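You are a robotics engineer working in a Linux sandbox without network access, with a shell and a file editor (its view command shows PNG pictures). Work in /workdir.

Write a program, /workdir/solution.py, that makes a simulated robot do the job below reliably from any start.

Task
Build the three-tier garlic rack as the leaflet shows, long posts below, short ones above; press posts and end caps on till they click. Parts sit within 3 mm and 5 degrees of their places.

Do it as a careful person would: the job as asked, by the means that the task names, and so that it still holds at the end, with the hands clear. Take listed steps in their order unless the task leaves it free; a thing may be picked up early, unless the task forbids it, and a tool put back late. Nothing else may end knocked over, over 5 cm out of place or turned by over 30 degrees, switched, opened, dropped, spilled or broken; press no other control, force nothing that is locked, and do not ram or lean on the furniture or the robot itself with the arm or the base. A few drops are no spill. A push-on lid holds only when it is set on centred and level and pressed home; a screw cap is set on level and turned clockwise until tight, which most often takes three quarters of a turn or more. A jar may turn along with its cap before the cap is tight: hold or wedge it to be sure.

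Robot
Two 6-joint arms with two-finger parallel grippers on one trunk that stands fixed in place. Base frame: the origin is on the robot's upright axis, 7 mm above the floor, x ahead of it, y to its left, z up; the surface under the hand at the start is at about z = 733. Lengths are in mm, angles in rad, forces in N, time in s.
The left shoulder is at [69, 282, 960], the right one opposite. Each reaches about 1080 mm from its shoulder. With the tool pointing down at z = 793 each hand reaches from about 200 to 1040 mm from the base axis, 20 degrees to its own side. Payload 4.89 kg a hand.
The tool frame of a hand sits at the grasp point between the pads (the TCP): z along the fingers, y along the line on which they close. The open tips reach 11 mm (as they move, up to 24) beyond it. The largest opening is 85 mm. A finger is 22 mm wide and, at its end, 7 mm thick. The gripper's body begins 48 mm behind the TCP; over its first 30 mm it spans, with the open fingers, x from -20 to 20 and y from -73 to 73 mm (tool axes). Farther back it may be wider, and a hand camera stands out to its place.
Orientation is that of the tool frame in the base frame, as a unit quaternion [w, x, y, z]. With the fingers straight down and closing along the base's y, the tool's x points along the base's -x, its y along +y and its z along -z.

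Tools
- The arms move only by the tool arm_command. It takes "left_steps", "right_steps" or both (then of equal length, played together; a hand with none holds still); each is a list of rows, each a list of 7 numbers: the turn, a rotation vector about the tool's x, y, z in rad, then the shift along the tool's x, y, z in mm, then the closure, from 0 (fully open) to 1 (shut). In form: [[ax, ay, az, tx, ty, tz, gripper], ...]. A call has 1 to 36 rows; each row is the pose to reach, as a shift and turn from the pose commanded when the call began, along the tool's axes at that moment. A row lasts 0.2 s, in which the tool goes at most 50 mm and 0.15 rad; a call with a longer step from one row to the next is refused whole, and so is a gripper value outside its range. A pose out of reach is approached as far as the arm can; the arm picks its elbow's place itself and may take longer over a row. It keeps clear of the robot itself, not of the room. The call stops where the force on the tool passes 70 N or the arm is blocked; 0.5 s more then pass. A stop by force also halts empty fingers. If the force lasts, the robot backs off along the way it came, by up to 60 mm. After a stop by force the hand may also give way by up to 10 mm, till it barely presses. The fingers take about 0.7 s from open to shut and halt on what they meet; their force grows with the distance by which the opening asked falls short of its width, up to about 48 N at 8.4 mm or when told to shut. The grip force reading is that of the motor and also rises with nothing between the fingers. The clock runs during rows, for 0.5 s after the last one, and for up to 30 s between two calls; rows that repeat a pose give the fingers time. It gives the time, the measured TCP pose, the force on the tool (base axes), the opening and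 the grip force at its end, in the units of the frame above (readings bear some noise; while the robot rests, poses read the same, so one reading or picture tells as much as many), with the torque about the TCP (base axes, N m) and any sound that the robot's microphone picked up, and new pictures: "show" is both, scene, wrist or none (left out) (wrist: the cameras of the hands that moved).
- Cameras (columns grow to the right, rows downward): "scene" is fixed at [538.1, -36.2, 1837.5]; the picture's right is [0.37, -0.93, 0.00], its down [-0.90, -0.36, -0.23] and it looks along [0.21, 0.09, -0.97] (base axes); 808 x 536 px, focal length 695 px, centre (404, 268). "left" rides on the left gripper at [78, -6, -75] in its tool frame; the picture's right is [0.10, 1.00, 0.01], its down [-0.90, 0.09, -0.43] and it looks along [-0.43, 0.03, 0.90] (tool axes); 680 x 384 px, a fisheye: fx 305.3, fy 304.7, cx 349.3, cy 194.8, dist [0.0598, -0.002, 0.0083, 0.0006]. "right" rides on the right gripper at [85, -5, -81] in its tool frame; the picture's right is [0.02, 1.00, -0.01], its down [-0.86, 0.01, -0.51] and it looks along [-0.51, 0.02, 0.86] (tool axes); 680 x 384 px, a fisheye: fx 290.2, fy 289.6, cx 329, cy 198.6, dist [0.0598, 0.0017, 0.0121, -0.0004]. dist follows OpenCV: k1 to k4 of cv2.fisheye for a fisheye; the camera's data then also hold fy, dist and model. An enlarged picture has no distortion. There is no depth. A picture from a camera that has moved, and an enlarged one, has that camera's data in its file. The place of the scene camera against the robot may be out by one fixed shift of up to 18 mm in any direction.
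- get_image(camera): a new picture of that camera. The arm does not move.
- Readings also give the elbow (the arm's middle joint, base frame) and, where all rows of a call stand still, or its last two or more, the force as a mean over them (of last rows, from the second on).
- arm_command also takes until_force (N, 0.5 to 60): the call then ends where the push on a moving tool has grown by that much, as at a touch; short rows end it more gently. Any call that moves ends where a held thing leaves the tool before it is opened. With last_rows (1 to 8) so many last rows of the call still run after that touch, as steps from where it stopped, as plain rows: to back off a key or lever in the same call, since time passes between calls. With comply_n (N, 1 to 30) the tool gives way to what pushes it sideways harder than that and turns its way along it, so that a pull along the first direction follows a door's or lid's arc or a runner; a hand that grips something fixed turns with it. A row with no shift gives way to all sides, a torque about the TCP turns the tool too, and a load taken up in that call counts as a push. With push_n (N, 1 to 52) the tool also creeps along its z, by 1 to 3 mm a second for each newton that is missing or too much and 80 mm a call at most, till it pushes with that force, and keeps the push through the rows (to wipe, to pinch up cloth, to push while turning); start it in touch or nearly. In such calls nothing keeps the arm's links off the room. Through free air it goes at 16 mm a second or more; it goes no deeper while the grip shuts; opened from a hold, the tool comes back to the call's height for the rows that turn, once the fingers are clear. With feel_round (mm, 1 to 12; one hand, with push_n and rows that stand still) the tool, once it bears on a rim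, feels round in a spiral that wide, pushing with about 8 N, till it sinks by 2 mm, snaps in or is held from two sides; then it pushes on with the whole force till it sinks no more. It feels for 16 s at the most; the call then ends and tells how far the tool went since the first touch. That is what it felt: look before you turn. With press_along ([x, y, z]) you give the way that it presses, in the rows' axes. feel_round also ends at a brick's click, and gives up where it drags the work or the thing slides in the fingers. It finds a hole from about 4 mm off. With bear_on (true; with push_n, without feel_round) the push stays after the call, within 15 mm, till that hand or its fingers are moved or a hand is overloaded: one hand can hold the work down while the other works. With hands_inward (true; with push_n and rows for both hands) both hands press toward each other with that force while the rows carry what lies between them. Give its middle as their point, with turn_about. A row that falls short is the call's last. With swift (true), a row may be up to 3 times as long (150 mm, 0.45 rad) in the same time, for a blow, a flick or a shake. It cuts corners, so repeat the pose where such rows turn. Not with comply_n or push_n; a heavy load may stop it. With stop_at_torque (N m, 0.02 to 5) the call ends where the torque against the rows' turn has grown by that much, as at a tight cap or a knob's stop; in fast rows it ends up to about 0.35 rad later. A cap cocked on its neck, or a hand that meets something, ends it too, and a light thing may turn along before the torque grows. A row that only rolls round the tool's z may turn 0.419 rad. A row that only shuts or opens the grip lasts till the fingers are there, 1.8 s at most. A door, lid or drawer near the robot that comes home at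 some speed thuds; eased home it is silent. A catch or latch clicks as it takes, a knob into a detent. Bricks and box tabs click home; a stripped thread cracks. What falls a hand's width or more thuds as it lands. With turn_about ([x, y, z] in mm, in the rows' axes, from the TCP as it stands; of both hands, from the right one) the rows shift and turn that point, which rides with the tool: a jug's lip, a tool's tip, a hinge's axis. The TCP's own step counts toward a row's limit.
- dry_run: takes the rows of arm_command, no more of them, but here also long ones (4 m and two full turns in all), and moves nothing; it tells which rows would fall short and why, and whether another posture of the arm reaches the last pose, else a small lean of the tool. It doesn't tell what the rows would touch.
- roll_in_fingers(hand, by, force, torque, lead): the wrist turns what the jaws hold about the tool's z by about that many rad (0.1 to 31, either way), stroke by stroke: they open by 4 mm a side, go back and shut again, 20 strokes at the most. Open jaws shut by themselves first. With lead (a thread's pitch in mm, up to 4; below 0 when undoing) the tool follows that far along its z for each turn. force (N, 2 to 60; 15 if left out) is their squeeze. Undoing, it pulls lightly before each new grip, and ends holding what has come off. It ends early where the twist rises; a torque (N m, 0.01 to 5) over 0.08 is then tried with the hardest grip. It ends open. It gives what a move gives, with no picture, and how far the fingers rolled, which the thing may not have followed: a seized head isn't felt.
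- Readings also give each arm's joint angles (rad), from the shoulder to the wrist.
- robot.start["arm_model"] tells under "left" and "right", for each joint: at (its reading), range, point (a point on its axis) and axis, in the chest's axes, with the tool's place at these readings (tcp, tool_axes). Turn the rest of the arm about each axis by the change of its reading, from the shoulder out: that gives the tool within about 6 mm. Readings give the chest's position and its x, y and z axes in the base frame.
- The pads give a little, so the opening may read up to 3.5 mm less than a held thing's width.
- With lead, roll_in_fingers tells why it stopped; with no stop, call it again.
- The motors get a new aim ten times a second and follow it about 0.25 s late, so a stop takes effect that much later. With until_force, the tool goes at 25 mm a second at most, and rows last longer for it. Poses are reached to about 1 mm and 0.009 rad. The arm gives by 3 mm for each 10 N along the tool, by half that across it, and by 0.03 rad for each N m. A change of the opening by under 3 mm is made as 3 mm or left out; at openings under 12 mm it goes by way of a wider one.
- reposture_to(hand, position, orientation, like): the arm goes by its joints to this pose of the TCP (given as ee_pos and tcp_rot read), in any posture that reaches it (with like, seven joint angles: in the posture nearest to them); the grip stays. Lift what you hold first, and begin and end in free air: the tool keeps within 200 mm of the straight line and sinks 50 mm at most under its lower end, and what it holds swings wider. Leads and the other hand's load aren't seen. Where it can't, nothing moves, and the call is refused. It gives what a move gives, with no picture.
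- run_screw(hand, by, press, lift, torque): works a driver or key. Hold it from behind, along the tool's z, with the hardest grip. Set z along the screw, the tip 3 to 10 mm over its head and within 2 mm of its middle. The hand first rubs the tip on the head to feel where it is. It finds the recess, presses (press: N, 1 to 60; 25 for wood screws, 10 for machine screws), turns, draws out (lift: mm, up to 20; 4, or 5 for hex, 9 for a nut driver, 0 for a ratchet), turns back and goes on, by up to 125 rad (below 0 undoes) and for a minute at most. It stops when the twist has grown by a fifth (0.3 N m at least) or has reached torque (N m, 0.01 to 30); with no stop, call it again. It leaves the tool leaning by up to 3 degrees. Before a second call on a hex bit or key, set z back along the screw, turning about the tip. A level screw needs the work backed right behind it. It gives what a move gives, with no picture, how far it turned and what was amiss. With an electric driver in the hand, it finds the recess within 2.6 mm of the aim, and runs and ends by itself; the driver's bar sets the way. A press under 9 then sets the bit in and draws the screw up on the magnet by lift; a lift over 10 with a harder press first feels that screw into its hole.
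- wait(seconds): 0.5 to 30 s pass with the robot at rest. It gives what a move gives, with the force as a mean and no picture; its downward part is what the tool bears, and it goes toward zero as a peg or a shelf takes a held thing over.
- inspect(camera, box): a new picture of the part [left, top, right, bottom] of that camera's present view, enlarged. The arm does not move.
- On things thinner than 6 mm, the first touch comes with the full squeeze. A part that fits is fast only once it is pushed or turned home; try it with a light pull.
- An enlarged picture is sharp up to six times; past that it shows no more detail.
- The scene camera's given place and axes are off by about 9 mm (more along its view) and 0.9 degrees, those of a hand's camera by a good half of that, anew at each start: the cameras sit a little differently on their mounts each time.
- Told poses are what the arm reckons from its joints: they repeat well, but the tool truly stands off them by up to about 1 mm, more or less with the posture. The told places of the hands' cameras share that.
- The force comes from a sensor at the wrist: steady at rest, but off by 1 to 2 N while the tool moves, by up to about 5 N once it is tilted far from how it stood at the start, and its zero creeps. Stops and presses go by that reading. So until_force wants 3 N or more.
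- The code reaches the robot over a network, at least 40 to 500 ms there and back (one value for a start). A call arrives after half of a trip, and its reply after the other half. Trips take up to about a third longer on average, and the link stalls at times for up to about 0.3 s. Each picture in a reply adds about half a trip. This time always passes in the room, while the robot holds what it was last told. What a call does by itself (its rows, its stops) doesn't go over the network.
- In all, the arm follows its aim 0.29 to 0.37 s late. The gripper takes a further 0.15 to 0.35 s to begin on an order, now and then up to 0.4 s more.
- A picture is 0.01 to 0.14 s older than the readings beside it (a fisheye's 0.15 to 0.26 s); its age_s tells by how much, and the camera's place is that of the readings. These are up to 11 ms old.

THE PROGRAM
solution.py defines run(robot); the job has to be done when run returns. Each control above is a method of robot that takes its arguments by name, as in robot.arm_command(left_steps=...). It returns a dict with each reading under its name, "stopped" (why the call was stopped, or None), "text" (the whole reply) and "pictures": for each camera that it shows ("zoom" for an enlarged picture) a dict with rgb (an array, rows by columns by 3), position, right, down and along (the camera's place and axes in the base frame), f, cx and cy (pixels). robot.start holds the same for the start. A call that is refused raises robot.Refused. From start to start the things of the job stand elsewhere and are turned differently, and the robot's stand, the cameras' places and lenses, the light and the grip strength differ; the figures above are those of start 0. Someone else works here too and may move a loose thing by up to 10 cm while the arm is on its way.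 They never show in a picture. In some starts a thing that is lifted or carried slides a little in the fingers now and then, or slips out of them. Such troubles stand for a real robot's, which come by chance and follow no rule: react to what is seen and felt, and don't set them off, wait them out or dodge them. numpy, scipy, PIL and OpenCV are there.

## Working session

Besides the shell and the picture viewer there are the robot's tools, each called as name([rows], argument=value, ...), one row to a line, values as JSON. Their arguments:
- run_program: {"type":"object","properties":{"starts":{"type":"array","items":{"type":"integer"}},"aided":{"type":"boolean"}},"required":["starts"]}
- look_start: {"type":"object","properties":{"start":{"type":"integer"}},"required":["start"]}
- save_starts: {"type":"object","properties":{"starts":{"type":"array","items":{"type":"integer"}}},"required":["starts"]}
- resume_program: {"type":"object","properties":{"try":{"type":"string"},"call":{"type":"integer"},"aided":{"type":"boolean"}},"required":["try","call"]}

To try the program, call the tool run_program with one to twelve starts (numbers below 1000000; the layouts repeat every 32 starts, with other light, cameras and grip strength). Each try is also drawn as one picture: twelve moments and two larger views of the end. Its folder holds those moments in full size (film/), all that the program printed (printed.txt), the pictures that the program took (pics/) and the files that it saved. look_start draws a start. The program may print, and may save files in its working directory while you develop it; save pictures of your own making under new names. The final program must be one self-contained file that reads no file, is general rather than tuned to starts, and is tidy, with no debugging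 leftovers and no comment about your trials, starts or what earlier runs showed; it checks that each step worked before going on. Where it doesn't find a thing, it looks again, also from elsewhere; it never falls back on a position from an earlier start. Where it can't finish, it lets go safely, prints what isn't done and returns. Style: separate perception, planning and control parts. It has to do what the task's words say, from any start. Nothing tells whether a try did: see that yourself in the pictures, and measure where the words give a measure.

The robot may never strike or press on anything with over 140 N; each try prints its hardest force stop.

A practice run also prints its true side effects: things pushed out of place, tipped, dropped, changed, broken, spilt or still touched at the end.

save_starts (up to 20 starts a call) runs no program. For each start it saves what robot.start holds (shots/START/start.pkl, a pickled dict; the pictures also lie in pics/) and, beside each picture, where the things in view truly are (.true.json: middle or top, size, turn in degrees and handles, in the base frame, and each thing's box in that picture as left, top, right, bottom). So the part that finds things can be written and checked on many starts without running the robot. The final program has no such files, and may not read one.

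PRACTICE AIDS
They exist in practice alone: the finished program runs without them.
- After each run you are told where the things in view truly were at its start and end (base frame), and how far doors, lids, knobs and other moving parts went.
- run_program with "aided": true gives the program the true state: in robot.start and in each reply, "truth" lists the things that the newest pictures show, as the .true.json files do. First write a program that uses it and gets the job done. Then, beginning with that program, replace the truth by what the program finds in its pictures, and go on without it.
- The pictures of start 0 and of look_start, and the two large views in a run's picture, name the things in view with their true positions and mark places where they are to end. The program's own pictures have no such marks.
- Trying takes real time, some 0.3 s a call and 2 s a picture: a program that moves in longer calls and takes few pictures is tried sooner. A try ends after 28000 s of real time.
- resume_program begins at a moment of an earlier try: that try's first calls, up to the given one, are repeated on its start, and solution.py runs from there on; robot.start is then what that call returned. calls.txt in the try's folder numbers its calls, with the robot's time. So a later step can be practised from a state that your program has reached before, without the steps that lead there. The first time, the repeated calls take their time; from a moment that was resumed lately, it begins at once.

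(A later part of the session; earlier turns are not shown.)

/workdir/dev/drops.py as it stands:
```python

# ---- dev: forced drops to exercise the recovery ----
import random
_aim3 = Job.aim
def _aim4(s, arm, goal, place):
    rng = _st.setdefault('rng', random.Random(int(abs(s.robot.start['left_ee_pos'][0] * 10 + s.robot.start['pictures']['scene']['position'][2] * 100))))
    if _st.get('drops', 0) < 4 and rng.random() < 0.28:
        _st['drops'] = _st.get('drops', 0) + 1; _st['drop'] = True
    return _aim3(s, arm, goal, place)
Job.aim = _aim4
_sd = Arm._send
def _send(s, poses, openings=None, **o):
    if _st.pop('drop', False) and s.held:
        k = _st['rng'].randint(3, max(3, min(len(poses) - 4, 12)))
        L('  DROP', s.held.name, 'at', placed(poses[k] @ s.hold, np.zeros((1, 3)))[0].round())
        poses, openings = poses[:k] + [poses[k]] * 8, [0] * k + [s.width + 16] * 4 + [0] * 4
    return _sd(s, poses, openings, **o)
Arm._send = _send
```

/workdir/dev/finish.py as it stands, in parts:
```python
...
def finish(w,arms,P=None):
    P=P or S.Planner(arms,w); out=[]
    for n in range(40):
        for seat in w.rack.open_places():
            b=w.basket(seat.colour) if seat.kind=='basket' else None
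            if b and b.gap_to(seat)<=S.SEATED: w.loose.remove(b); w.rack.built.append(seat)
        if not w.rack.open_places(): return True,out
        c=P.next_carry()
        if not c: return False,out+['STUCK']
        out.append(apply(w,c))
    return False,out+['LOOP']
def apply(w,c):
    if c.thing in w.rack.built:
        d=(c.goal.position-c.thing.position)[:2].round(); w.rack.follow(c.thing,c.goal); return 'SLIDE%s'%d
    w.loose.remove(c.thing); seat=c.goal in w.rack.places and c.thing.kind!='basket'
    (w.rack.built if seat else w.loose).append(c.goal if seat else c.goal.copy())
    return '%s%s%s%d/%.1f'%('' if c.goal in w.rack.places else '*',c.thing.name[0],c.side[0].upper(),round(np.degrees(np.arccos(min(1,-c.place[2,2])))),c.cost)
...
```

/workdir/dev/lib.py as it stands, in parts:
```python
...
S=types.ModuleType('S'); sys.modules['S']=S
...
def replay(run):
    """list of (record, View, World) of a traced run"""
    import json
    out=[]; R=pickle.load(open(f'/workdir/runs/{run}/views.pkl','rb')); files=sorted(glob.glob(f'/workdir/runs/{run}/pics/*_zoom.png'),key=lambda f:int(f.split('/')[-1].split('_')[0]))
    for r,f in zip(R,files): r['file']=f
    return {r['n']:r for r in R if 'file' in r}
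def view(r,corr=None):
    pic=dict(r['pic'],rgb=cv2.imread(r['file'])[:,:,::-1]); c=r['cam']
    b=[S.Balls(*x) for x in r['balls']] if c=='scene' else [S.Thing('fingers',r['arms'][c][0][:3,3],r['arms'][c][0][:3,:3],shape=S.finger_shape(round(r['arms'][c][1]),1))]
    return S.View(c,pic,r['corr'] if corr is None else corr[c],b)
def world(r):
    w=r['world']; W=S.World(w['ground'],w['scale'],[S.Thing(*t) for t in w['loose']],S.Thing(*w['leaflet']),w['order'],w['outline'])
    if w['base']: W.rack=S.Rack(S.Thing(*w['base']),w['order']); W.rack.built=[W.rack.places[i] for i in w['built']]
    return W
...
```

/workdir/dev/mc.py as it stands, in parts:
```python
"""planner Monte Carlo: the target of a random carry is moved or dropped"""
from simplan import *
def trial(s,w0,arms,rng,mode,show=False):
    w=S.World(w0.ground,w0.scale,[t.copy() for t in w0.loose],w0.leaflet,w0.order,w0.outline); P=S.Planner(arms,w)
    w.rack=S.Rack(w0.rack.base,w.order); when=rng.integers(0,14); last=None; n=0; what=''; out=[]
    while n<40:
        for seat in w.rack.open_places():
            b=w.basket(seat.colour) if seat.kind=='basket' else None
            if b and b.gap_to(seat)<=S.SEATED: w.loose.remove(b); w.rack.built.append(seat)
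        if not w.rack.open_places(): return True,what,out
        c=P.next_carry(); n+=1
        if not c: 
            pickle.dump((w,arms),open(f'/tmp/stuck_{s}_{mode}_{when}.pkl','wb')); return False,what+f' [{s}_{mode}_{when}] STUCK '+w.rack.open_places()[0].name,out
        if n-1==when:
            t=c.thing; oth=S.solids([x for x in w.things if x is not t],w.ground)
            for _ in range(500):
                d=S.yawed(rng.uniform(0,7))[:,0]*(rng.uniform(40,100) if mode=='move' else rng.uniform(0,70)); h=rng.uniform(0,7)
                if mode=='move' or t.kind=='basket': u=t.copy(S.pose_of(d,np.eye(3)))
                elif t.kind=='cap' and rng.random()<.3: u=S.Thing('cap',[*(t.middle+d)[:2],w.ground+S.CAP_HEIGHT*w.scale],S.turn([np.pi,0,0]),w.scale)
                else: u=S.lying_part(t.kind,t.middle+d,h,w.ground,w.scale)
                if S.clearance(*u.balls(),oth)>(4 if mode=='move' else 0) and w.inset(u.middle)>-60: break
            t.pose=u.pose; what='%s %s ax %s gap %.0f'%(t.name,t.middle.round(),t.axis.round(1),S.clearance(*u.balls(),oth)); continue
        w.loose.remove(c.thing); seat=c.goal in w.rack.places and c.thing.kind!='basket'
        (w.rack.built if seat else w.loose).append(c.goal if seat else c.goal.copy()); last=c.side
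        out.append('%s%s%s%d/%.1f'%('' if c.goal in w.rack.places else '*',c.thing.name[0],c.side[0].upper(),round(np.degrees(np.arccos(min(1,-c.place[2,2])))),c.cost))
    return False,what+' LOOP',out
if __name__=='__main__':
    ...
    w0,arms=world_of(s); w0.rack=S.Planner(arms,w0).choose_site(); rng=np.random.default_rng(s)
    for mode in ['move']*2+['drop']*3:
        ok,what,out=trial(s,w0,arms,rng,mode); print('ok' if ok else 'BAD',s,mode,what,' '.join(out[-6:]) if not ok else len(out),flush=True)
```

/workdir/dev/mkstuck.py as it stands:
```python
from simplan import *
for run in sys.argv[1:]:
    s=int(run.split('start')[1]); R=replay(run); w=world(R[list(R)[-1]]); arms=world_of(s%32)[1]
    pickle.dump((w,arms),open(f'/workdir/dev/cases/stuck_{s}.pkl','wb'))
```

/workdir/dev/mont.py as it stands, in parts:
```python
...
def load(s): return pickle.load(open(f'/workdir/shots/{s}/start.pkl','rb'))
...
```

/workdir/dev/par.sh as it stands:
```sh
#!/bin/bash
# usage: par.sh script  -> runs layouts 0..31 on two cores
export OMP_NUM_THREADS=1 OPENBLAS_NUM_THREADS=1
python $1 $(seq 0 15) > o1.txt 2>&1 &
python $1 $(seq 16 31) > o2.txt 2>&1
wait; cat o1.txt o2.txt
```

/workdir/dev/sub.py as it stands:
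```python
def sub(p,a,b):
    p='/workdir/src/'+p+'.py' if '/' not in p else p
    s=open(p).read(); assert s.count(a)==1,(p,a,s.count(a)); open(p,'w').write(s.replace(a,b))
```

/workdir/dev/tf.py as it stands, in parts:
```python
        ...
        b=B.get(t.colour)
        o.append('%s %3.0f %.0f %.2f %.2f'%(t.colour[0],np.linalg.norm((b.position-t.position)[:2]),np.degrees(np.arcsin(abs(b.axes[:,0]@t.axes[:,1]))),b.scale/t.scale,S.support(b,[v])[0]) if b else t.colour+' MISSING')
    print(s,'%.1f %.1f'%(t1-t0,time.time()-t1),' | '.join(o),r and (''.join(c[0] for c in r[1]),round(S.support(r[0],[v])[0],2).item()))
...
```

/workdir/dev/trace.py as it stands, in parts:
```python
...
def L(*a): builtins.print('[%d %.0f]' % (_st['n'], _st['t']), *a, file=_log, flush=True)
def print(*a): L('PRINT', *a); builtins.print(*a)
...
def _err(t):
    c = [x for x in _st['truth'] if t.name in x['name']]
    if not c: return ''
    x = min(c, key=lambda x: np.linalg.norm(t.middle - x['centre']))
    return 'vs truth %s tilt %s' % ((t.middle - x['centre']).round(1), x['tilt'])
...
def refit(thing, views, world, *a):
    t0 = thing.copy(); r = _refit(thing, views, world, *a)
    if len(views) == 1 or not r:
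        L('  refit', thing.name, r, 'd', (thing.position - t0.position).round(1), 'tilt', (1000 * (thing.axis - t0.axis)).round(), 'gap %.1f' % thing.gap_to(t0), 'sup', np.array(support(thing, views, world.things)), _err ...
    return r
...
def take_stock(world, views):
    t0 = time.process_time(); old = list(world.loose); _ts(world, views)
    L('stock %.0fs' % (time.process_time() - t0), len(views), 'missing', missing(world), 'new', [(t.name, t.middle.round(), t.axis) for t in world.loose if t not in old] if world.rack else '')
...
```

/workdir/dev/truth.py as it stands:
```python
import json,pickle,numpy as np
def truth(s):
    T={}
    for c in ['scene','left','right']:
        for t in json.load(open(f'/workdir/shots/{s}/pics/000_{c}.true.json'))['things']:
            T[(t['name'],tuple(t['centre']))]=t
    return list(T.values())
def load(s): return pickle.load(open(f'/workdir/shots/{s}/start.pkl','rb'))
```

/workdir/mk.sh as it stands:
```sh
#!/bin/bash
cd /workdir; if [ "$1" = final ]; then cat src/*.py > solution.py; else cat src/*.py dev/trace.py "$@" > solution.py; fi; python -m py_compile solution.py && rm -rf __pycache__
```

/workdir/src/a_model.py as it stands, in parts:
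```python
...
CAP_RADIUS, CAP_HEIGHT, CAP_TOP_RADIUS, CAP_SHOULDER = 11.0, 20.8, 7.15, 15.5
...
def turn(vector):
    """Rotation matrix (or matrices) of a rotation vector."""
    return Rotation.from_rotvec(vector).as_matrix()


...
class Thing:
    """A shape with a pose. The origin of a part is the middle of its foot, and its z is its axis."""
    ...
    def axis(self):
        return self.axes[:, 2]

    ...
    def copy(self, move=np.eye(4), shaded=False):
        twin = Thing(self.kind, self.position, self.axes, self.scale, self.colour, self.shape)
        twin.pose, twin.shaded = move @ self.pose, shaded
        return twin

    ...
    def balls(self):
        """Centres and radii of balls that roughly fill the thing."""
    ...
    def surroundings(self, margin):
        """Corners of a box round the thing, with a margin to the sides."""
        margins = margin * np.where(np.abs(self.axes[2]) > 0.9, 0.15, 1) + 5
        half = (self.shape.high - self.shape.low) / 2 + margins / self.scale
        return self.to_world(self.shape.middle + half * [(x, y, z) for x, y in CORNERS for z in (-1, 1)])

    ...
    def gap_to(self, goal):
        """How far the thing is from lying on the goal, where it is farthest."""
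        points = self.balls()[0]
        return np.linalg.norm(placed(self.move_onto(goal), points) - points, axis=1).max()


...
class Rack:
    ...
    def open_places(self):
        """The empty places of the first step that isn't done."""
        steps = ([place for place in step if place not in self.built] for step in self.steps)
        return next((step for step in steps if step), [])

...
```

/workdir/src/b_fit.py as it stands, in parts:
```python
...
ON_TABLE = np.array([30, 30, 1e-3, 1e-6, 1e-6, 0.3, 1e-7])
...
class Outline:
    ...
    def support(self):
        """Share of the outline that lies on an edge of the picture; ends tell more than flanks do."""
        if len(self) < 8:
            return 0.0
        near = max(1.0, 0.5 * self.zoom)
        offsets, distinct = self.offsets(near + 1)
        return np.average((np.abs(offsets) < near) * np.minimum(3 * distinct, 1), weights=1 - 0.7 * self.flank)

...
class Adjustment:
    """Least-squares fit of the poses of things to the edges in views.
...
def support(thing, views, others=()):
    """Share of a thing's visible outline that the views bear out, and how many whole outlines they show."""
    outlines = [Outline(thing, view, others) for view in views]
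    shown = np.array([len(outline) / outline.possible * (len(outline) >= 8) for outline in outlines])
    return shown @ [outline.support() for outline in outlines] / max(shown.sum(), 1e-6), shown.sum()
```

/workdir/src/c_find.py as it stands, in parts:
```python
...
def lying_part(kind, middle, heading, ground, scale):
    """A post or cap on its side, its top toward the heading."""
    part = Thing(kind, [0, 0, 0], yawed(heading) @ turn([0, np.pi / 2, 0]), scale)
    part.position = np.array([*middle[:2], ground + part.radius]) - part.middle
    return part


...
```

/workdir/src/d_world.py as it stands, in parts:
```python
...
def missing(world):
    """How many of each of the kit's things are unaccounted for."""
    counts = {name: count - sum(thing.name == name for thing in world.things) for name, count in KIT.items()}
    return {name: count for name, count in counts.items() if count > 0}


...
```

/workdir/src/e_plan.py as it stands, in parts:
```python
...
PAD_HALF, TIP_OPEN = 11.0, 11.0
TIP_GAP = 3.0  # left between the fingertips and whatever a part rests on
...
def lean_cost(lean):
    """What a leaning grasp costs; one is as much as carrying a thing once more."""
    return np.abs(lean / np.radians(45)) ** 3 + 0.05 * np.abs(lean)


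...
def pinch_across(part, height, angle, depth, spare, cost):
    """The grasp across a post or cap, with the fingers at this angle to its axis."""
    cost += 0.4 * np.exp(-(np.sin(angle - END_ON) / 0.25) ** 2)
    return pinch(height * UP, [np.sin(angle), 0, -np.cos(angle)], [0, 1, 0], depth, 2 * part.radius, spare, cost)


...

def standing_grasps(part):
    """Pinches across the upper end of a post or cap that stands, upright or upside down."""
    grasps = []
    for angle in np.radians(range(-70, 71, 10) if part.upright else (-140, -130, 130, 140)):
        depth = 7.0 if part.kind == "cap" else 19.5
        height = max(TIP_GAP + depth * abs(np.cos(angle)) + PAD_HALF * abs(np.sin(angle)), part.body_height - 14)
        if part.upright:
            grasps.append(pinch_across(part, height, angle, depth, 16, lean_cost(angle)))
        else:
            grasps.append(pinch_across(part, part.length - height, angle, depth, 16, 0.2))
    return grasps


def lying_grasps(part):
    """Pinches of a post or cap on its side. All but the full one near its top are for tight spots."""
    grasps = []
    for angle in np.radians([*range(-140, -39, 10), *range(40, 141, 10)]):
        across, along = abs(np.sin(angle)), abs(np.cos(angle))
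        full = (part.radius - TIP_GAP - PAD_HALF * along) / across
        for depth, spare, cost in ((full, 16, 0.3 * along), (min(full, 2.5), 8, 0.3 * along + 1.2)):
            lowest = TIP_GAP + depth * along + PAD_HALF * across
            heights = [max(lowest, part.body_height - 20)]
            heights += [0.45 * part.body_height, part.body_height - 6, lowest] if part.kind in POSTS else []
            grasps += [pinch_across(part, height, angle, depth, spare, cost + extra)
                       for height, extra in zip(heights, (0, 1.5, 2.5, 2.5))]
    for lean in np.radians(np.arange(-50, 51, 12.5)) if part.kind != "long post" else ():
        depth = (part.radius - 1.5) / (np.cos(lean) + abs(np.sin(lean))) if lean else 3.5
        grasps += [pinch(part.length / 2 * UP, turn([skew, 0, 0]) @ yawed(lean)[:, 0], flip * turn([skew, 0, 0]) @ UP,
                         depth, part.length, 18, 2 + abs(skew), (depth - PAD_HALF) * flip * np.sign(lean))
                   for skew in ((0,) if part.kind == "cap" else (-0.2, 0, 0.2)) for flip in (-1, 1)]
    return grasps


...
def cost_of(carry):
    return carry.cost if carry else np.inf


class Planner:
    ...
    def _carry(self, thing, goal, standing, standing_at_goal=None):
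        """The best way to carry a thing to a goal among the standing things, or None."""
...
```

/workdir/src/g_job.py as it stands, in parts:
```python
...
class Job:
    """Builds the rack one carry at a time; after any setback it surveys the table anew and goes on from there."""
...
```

View /workdir/dev/t.jpg

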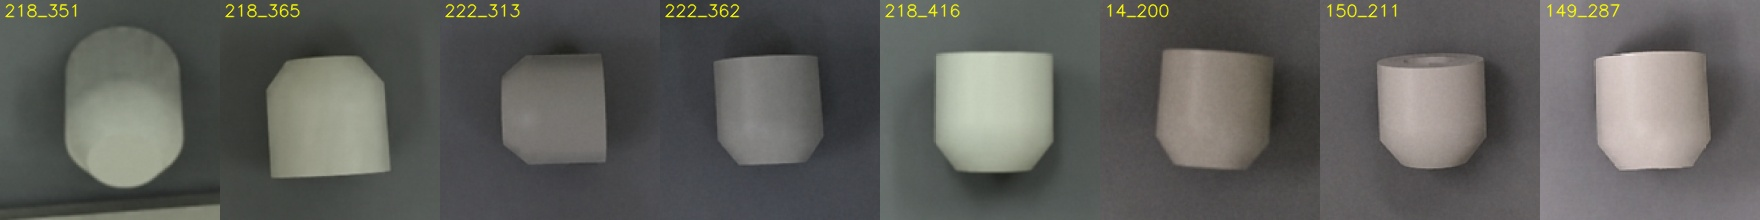

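```bash
cd /workdir/dev && cat > /tmp/e5.py <<'EOF'
import sys,re; sys.path.insert(0,'/workdir/dev')
from sub import sub
sub('a_model','''        points = self.balls()[0]
        return np.linalg.norm(placed''','''        points = self.surroundings(0)
        return np.linalg.norm(placed''')
sub('c_find','''def low_part_guesses(''','''def cap_postures(middle, ground, scale):
    """A cap upright, upside down and on its side with any heading."""
    return [Thing("cap", [*middle[:2], ground], scale=scale),
            Thing("cap", [*middle[:2], ground + CAP_HEIGHT * scale], turn([np.pi, 0, 0]), scale),
            *(lying_part("cap", middle, heading, ground, scale) for heading in np.radians(np.arange(0, 360, 30)))]


def low_part_guesses(''')
sub('c_find','''    if np.ptp(along) > 32:
        middle, heading = blob.mean(0) + way * (along.max() + along.min()) / 2, np.arctan2(way[1], way[0])
        return [lying_part(kind, middle, heading + flip, ground, scale)
                for kind in POSTS for flip in (0, np.pi)]
    x, y = grid[peak][:2]
    return [Thing("cap", [x, y, ground], scale=scale),
            Thing("cap", [x, y, ground + CAP_HEIGHT * scale], turn([np.pi, 0, 0]), scale),
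            *(lying_part("cap", grid[peak], heading, ground, scale) for heading in np.radians(np.arange(0, 360, 30)))]
''','''    if np.ptp(along) <= 32:
        return cap_postures(grid[peak], ground, scale)
    middle, heading = blob.mean(0) + way * (along.max() + along.min()) / 2, np.arctan2(way[1], way[0])
    posts = [lying_part(kind, middle + shift * way, heading + flip, ground, scale)
             for shift in (0, -7, 7, -14, 14) for kind in POSTS for flip in (0, np.pi)]
    return posts + cap_postures(grid[peak], ground, scale)
''')
sub('c_find','''                if best and best.kind == "cap" and best.axis[2] > 0.9 and best_support > 0.72:
                    break''','''                if best and best_support > (0.72 if best.kind == "cap" and best.upright else 0.88):
                    break''')
sub('d_world','''def is_gone(''','''def recognise_cap(cap, view, world):
    """Gives a cap the posture that a close view bears out best; from afar, its postures look much alike."""
    others = [other for other in world.things if other is not cap]
    best, best_support = cap, support(cap.copy(shaded=True), [view], others)[0] + 0.1
    level = cap.middle[2] - (cap.radius if cap.lying else cap.length / 2)
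    for rival in cap_postures(cap.middle, level, cap.scale) if best_support < 0.92 else ():
        Adjustment([rival], [view], ON_TABLE, others).run(7)
        borne, shown = support(rival.copy(shaded=True), [view], others)
        if borne > max(best_support, 0.8) and shown > 0.5:
            best, best_support = rival, borne
    cap.pose = best.pose


def is_gone(''')
sub('d_world','if refit(thing, views, world) or support','if refit(thing, views, world, 0.38) or support')
sub('g_job','''        if not refit(thing, [view], world, 0.4) or thing.gap_to(expected) > 8:
''','''        found = refit(thing, [view], world, 0.4)
        if found and thing.kind == "cap":
            recognise_cap(thing, view, world)
        if not found or thing.gap_to(expected) > 8:
''')
EOF
python /tmp/e5.py; cat > t4.py <<'EOF'
from lib import *
import re
sup=[]
for f in sorted(glob.glob('/workdir/runs/01[126789]*/log.txt')):
    run=f.split('/')[-2]; R=replay(run)
    for l in open(f):
        m=re.match(r'\[(\d+) .*refit cap True.*tilt (\d+)$',l.strip())
        if not m or int(m[1]) not in R: continue
        r=R[int(m[1])]; w=world(r); v=view(r); tool=r['arms'][r['cam']][0]
        t=min((t for t in w.loose if t.kind=='cap'),key=lambda t:np.linalg.norm((t.middle-tool[:3,3])[:2])); S.refit(t,[v],w,.4); t0=t.copy()
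        s0=S.support(t.copy(shaded=True),[v],[x for x in w.things if x is not t])[0]; sup.append(s0); S.recognise_cap(t,v,w)
        if t.gap_to(t0)>.01: print(run,m[1],'truth tilt',m[2],t0.axis.round(1),'->',t.axis.round(1),'%.2f %.2f'%(s0,S.support(t.copy(shaded=True),[v],[x for x in w.things if x is not t])[0]),'gap %.1f'%t.gap_to(t0))
print(np.percentile(sup,[0,2,5,25,50]))
R=replay('019_start194'); ks=[k for k in R if 115<k<=134]; V=[view(R[k]) for k in ks]; w=world(R[ks[-1]]); t0=time.time(); S.take_stock(w,V); print(S.missing(w),time.time()-t0,w.loose[-1].middle,w.loose[-1].axis,S.support(w.loose[-1],V,w.things))
EOF
python t4.py
```

```text
019_start218 361 truth tilt 90 [-1.  0. -0.] -> [ 1. -0.  0.] 0.78 1.00 gap 46.4
019_start218 365 truth tilt 90 [-1.  0. -0.] -> [ 1. -0.  0.] 0.67 1.00 gap 46.4
019_start222 313 truth tilt 90 [-1.  -0.2  0. ] -> [-0.2  1.   0. ] 0.72 0.94 gap 30.7
[0.672 0.799 0.83  0.866 0.888]
{} 6.0828588008880615 [794.808 229.871 742.564] [-0.951  0.308  0.   ] (np.float64(0.8875544876493892), np.float64(2.4929414625810287))
```

```bash
cd /workdir/dev && python - <<'EOF'
s=open('mc.py').read()
a=s.index("        w.loose.remove(c.thing); seat"); b=s.index("    return False,what+' LOOP'")
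s=s[:a]+"        out.append(apply(w,c))\n"+s[b:]
s=s.replace("from simplan import *","from simplan import *\nfrom finish import apply")
s=s.replace("rng.uniform(0,70)","rng.uniform(0,130)").replace("['move']*2+['drop']*3","['move']*1+['drop']*4")
s=s.replace("' '.join(out[-6:]) if not ok else len(out)","' '.join(out[-6:]) if not ok else (len(out),[o for o in out if 'SL' in o])")
open('mc.py','w').write(s)
EOF
cp o1.txt /tmp/o1; ./par.sh simplan.py > sp.txt; grep -c . sp.txt; grep -E '!|STUCK|\*|Error' sp.txt | cut -c1-260; grep -o 't=.*' sp.txt | sort -t+ -k2 -n | tail -2
```

```text
32
2 site [867.  76.]->[867.  76.] lL30/0.3 lL0/0.0 lR10/0.0 lR0/0.0 yR20/0.4 sL30/0.4 sL0/0.0 sL0/0.0 *sR10/1.6 sR50/0.2 rL10/0.1 cL40/0.8 cR20/0.3 cL10/0.1 cL10/0.1 n=15 t=1+11
3 site [990.  90.]->[875. 150.] *sL0/0.0 *lL0/0.0 gL20/0.5 lL20/0.1 lL20/0.1 lL0/0.0 lL0/0.0 yR30/0.5 sL30/0.3 sL20/0.1 sL0/0.0 sL0/0.0 rL10/0.0 cL30/0.6 cL30/0.4 cL10/0.1 cL10/0.1 n=17 t=1+6
10 site [882. -52.]->[882. -52.] *sR30/0.4 lL30/0.3 lL0/0.0 lR20/0.1 lR0/0.0 rL20/0.1 sL30/0.4 sR20/0.1 sR0/0.0 sL0/0.0 yR10/0.0 cL40/0.8 cR30/0.4 cR10/0.1 cL10/0.1 n=15 t=0+4
11 site [ 873. -123.]->[ 873. -123.] *sR30/0.4 lR20/0.2 lR10/0.0 lR0/0.0 lL10/0.0 rR0/0.0 sR10/0.0 sR0/0.0 sL30/0.5 *sR40/0.5 sR50/0.3 yL30/0.5 cR30/0.5 cR20/0.2 cR10/0.2 cR10/0.1 n=16 t=0+11
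12 site [911.  -4.]->[911.  -4.] *sR10/3.3 lL30/0.4 lL10/0.0 lR20/0.1 lR0/0.0 yL20/0.3 sR70/1.1 sR90/2.2 sR10/0.0 sL10/0.0 rR20/0.1 cL40/0.9 cL20/0.2 cR20/0.2 cR10/0.1 n=15 t=1+10
13 site [975. -92.]->[925. -50.] *cR10/0.0 gR10/0.4 lR40/0.7 lR10/0.0 lR0/0.0 lL20/0.1 rL20/0.2 sR40/0.8 sL30/0.4 sL10/0.0 sR10/0.0 yR20/0.4 cR40/1.8 cL30/0.4 cL20/0.2 cR20/0.2 n=16 t=0+4
16 site [ 961. -209.]->[ 900. -200.] *cR0/0.0 gR20/0.2 lR20/0.1 lR10/0.0 lR0/0.0 lR0/0.0 rL30/0.6 sL50/0.3 sR20/0.1 sR0/0.0 sR10/0.0 yR0/0.0 cR30/0.4 cR20/0.2 cR10/0.1 cR10/0.1 n=16 t=1+5
21 site [ 889. -246.]->[ 889. -246.] *sR20/0.3 lR20/0.2 lR0/0.0 lR0/0.0 lR10/0.0 yR0/0.0 sR20/0.1 sR10/0.0 sR0/0.0 sR0/0.0 rR0/0.1 cR30/0.4 cR20/0.2 cR10/0.1 cR10/0.1 n=15 t=0+5
30 site [924.  51.]->[900.  50.] gL10/0.1 *sR60/2.3 lR30/0.3 lR10/0.0 lL20/0.1 lL0/0.0 yL0/0.1 sR70/0.9 sL20/0.1 sL0/0.0 *sR10/0.1 sR50/0.2 rR20/0.3 cR30/0.4 cL30/0.4 cL10/0.1 cR10/0.1 n=17 t=1+17
t=1+11
t=1+17
```

```bash
cd /workdir/dev && rm -f /tmp/stuck_*; ./par.sh mc.py > mc.txt; grep -c ^ok mc.txt; grep -E "^[^o]|SLIDE" mc.txt | cut -c1-170; grep -o "([0-9]*, " mc.txt | sort | uniq -c
```

```text
146
BAD 2 drop cap [654. 131. 742.] ax [ 0. -0. -1.] gap 30 [2_drop_12] STUCK cap *sR10/1.6 sR50/0.2 rL10/0.1 cL40/0.8 cL10/0.1 cL10/0.1
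BAD 4 drop cap [668.  31. 757.] ax [ 0. -0. -1.] gap 30 [4_drop_13] STUCK cap sL0/0.0 sR0/0.0 yR20/0.1 cR30/0.8 cL30/0.4 cL10/0.1
BAD 4 drop cap [ 747. -151.  757.] ax [ 0. -0. -1.] gap 30 [4_drop_12] STUCK cap sL0/0.0 sR0/0.0 yR20/0.1 cR30/0.8 cL30/0.4 cL10/0.1
BAD 5 drop cap [702. -73. 756.] ax [ 0. -0. -1.] gap 22 [5_drop_11] STUCK cap sL0/0.0 sL0/0.0 rR10/0.1 cL30/0.7 cL10/0.1 cR10/0.1
BAD 9 drop cap [832.  11. 760.] ax [ 0. -0. -1.] gap 8 [9_drop_12] STUCK cap sR0/0.0 sL20/0.1 yR10/0.1 cR40/0.8 cR20/0.2 cR10/0.1
BAD 13 drop cap [833.  19. 754.] ax [ 0. -0. -1.] gap 2 [13_drop_12] STUCK cap sR10/0.0 yR20/0.4 cL30/0.4 cL20/0.2 cR20/0.2 SLIDE[-15. -26.]
BAD 14 drop long post [985. 141. 744.] ax [0.9 0.5 0. ] gap 15 [14_drop_0] STUCK long post lL10/0.0 lR10/0.1 lR0/0.0
BAD 20 drop cap [769. 142. 757.] ax [ 0. -0. -1.] gap 30 [20_drop_13] STUCK cap sL0/0.0 sR20/0.1 rL20/0.3 cL40/0.9 cL20/0.2 cR10/0.1
BAD 22 drop cap [820. -43. 754.] ax [ 0. -0. -1.] gap 7 [22_drop_11] STUCK cap sR10/0.0 sL30/0.4 yR20/0.4 cR40/1.0 cL20/0.2 cL10/0.1
BAD 25 drop cap [ 691. -109.  760.] ax [ 0. -0. -1.] gap 13 [25_drop_11] STUCK cap sR0/0.0 sL20/0.1 yR10/0.0 cR30/0.5 cR10/0.2 cR10/0.1
BAD 29 drop cap [713.  51. 746.] ax [ 0. -0. -1.] gap 30 [29_drop_13] STUCK cap sR0/0.0 sL0/0.0 rR10/0.1 cR20/0.4 cL30/0.4 cL10/0.1
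BAD 31 drop cap [ 658. -293.  754.] ax [ 0. -0. -1.] gap 30 [31_drop_12] STUCK cap sL20/0.2 sL0/0.0 yL20/0.1 cR30/0.7 cR10/0.2 cL10/0.1
BAD 31 drop cap [693. -77. 754.] ax [ 0. -0. -1.] gap 30 [31_drop_13] STUCK cap sL20/0.2 sL0/0.0 yL20/0.1 cR30/0.7 cR10/0.2 cL10/0.1
BAD 31 drop green basket [1080.  -35.  770.] ax [0. 0. 1.] gap 13 [31_drop_0] STUCK green basket 
     62 (14, 
     52 (15, 
     17 (16, 
     13 (17, 
      2 (18, 
```

```bash
cd /workdir/dev && cat > /tmp/e6.py <<'EOF'
import sys,re; sys.path.insert(0,'/workdir/dev')
from sub import sub
p='/workdir/src/e_plan.py'; s=open(p).read()
a=s.index('def standing_grasps(part):'); b=s.index('def lying_grasps(')
s=s[:a]+'''def lying_depth(part, angle):
    """How deep the fingers can take a part at this angle to its axis if it is to rest on its side."""
    return (part.radius - TIP_GAP - PAD_HALF * abs(np.cos(angle))) / abs(np.sin(angle))


def least_height(depth, angle):
    """How near to an end of a part the fingers can take it if it is to rest on that end."""
    return TIP_GAP + depth * abs(np.cos(angle)) + PAD_HALF * abs(np.sin(angle))


def standing_grasps(part):
    """Pinches of a post or cap that stands; if it is upside down, such that it can be laid on its side."""
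    if not part.upright:
        return [pinch_across(part, 6, angle, lying_depth(part, angle), 16, 0.2)
                for angle in np.radians([-140, -130, 130, 140])]
    depth = 7.0 if part.kind == "cap" else 19.5
    return [pinch_across(part, max(least_height(depth, angle), part.body_height - 14), angle, depth, 16,
                         lean_cost(angle)) for angle in np.radians(np.arange(-70, 71, 10))]


'''+s[b:]
open(p,'w').write(s)
sub('e_plan','''        across, along = abs(np.sin(angle)), abs(np.cos(angle))
        full = (part.radius - TIP_GAP - PAD_HALF * along) / across
        for depth, spare, cost in ((full, 16, 0.3 * along), (min(full, 2.5), 8, 0.3 * along + 1.2)):
            lowest = TIP_GAP + depth * along + PAD_HALF * across
''','''        full, slant = lying_depth(part, angle), 0.3 * abs(np.cos(angle))
        for depth, spare, cost in ((full, 16, slant), (min(full, 2.5), 8, slant + 1.2)):
            lowest = least_height(depth, angle)
''')
EOF
python /tmp/e6.py; python finish.py /tmp | cut -c1-200; python - <<'EOF'
from lib import *
for f in ['14_drop_0','31_drop_0']:
    w,arms=pickle.load(open(f'/tmp/stuck_{f}.pkl','rb')); P=S.Planner(arms,w); n=w.rack.open_places()[0].name; t=[t for t in w.loose if t.name==n][0]
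    print([S.cost_of(P._carry(t,t,x)) for x in (w.things,w.rack.built+[w.leaflet],[w.leaflet],[t])],w.leaflet.position,w.rack.base.position)
EOF
```

```text
/tmp/stuck_13_drop_12.pkl True *cL40/0.7 cR50/0.6 0s
/tmp/stuck_14_drop_0.pkl False STUCK 2s
/tmp/stuck_20_drop_13.pkl True *cL50/0.2 cL50/0.3 1s
/tmp/stuck_22_drop_11.pkl True *cR50/0.3 cR50/0.3 0s
/tmp/stuck_25_drop_11.pkl True *cL50/0.3 cL50/0.3 1s
/tmp/stuck_29_drop_13.pkl True *cL50/0.2 cL50/0.3 1s
/tmp/stuck_2_drop_12.pkl True *cL50/0.2 cL50/0.3 1s
/tmp/stuck_31_drop_0.pkl False STUCK 0s
/tmp/stuck_31_drop_12.pkl True *cR50/0.2 cR50/0.3 1s
/tmp/stuck_31_drop_13.pkl True *cR50/0.2 cR50/0.3 1s
/tmp/stuck_4_drop_12.pkl True *cR50/0.2 cR50/0.3 1s
/tmp/stuck_4_drop_13.pkl True *cL50/0.2 cL50/0.3 1s
/tmp/stuck_5_drop_11.pkl True *cR50/0.2 cR50/0.3 1s
/tmp/stuck_9_drop_12.pkl True *cL50/0.2 cR50/0.5 0s
[np.float64(5.20485221148948), np.float64(0.26557426911356347), np.float64(0.26557426911356347), np.float64(0.02435472262698713)] [1155.596   93.383  734.   ] [918. -79. 734.]
[inf, np.float64(1.6603051544598069), np.float64(1.6603051544598069), np.float64(1.6603051544598069)] [1004.414  271.379  743.   ] [875. -50. 743.]
```

```bash
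cd /workdir && cat >> dev/trace.py <<'EOF'
_rc = recognise_cap
def recognise_cap(cap, view, world):
    t0 = cap.copy(); _rc(cap, view, world)
    if cap.gap_to(t0) > .01: L('  PRINT posture', t0.axis, '->', cap.axis, _err(cap))
_sl = Job.slide_rack
def _slide(s, arm, c):
    L('  PRINT slide', c.goal.position - c.thing.position); _sl(s, arm, c); L('  PRINT slid', c.thing.position - c.goal.position)
Job.slide_rack = _slide
EOF
sed -i 's/rng.random() < 0.28/rng.random() < 0.25/; s/0) < 4 and/0) < 5 and/' dev/drops.py; ./mk.sh dev/drops.py
```

```text
(no output)
```

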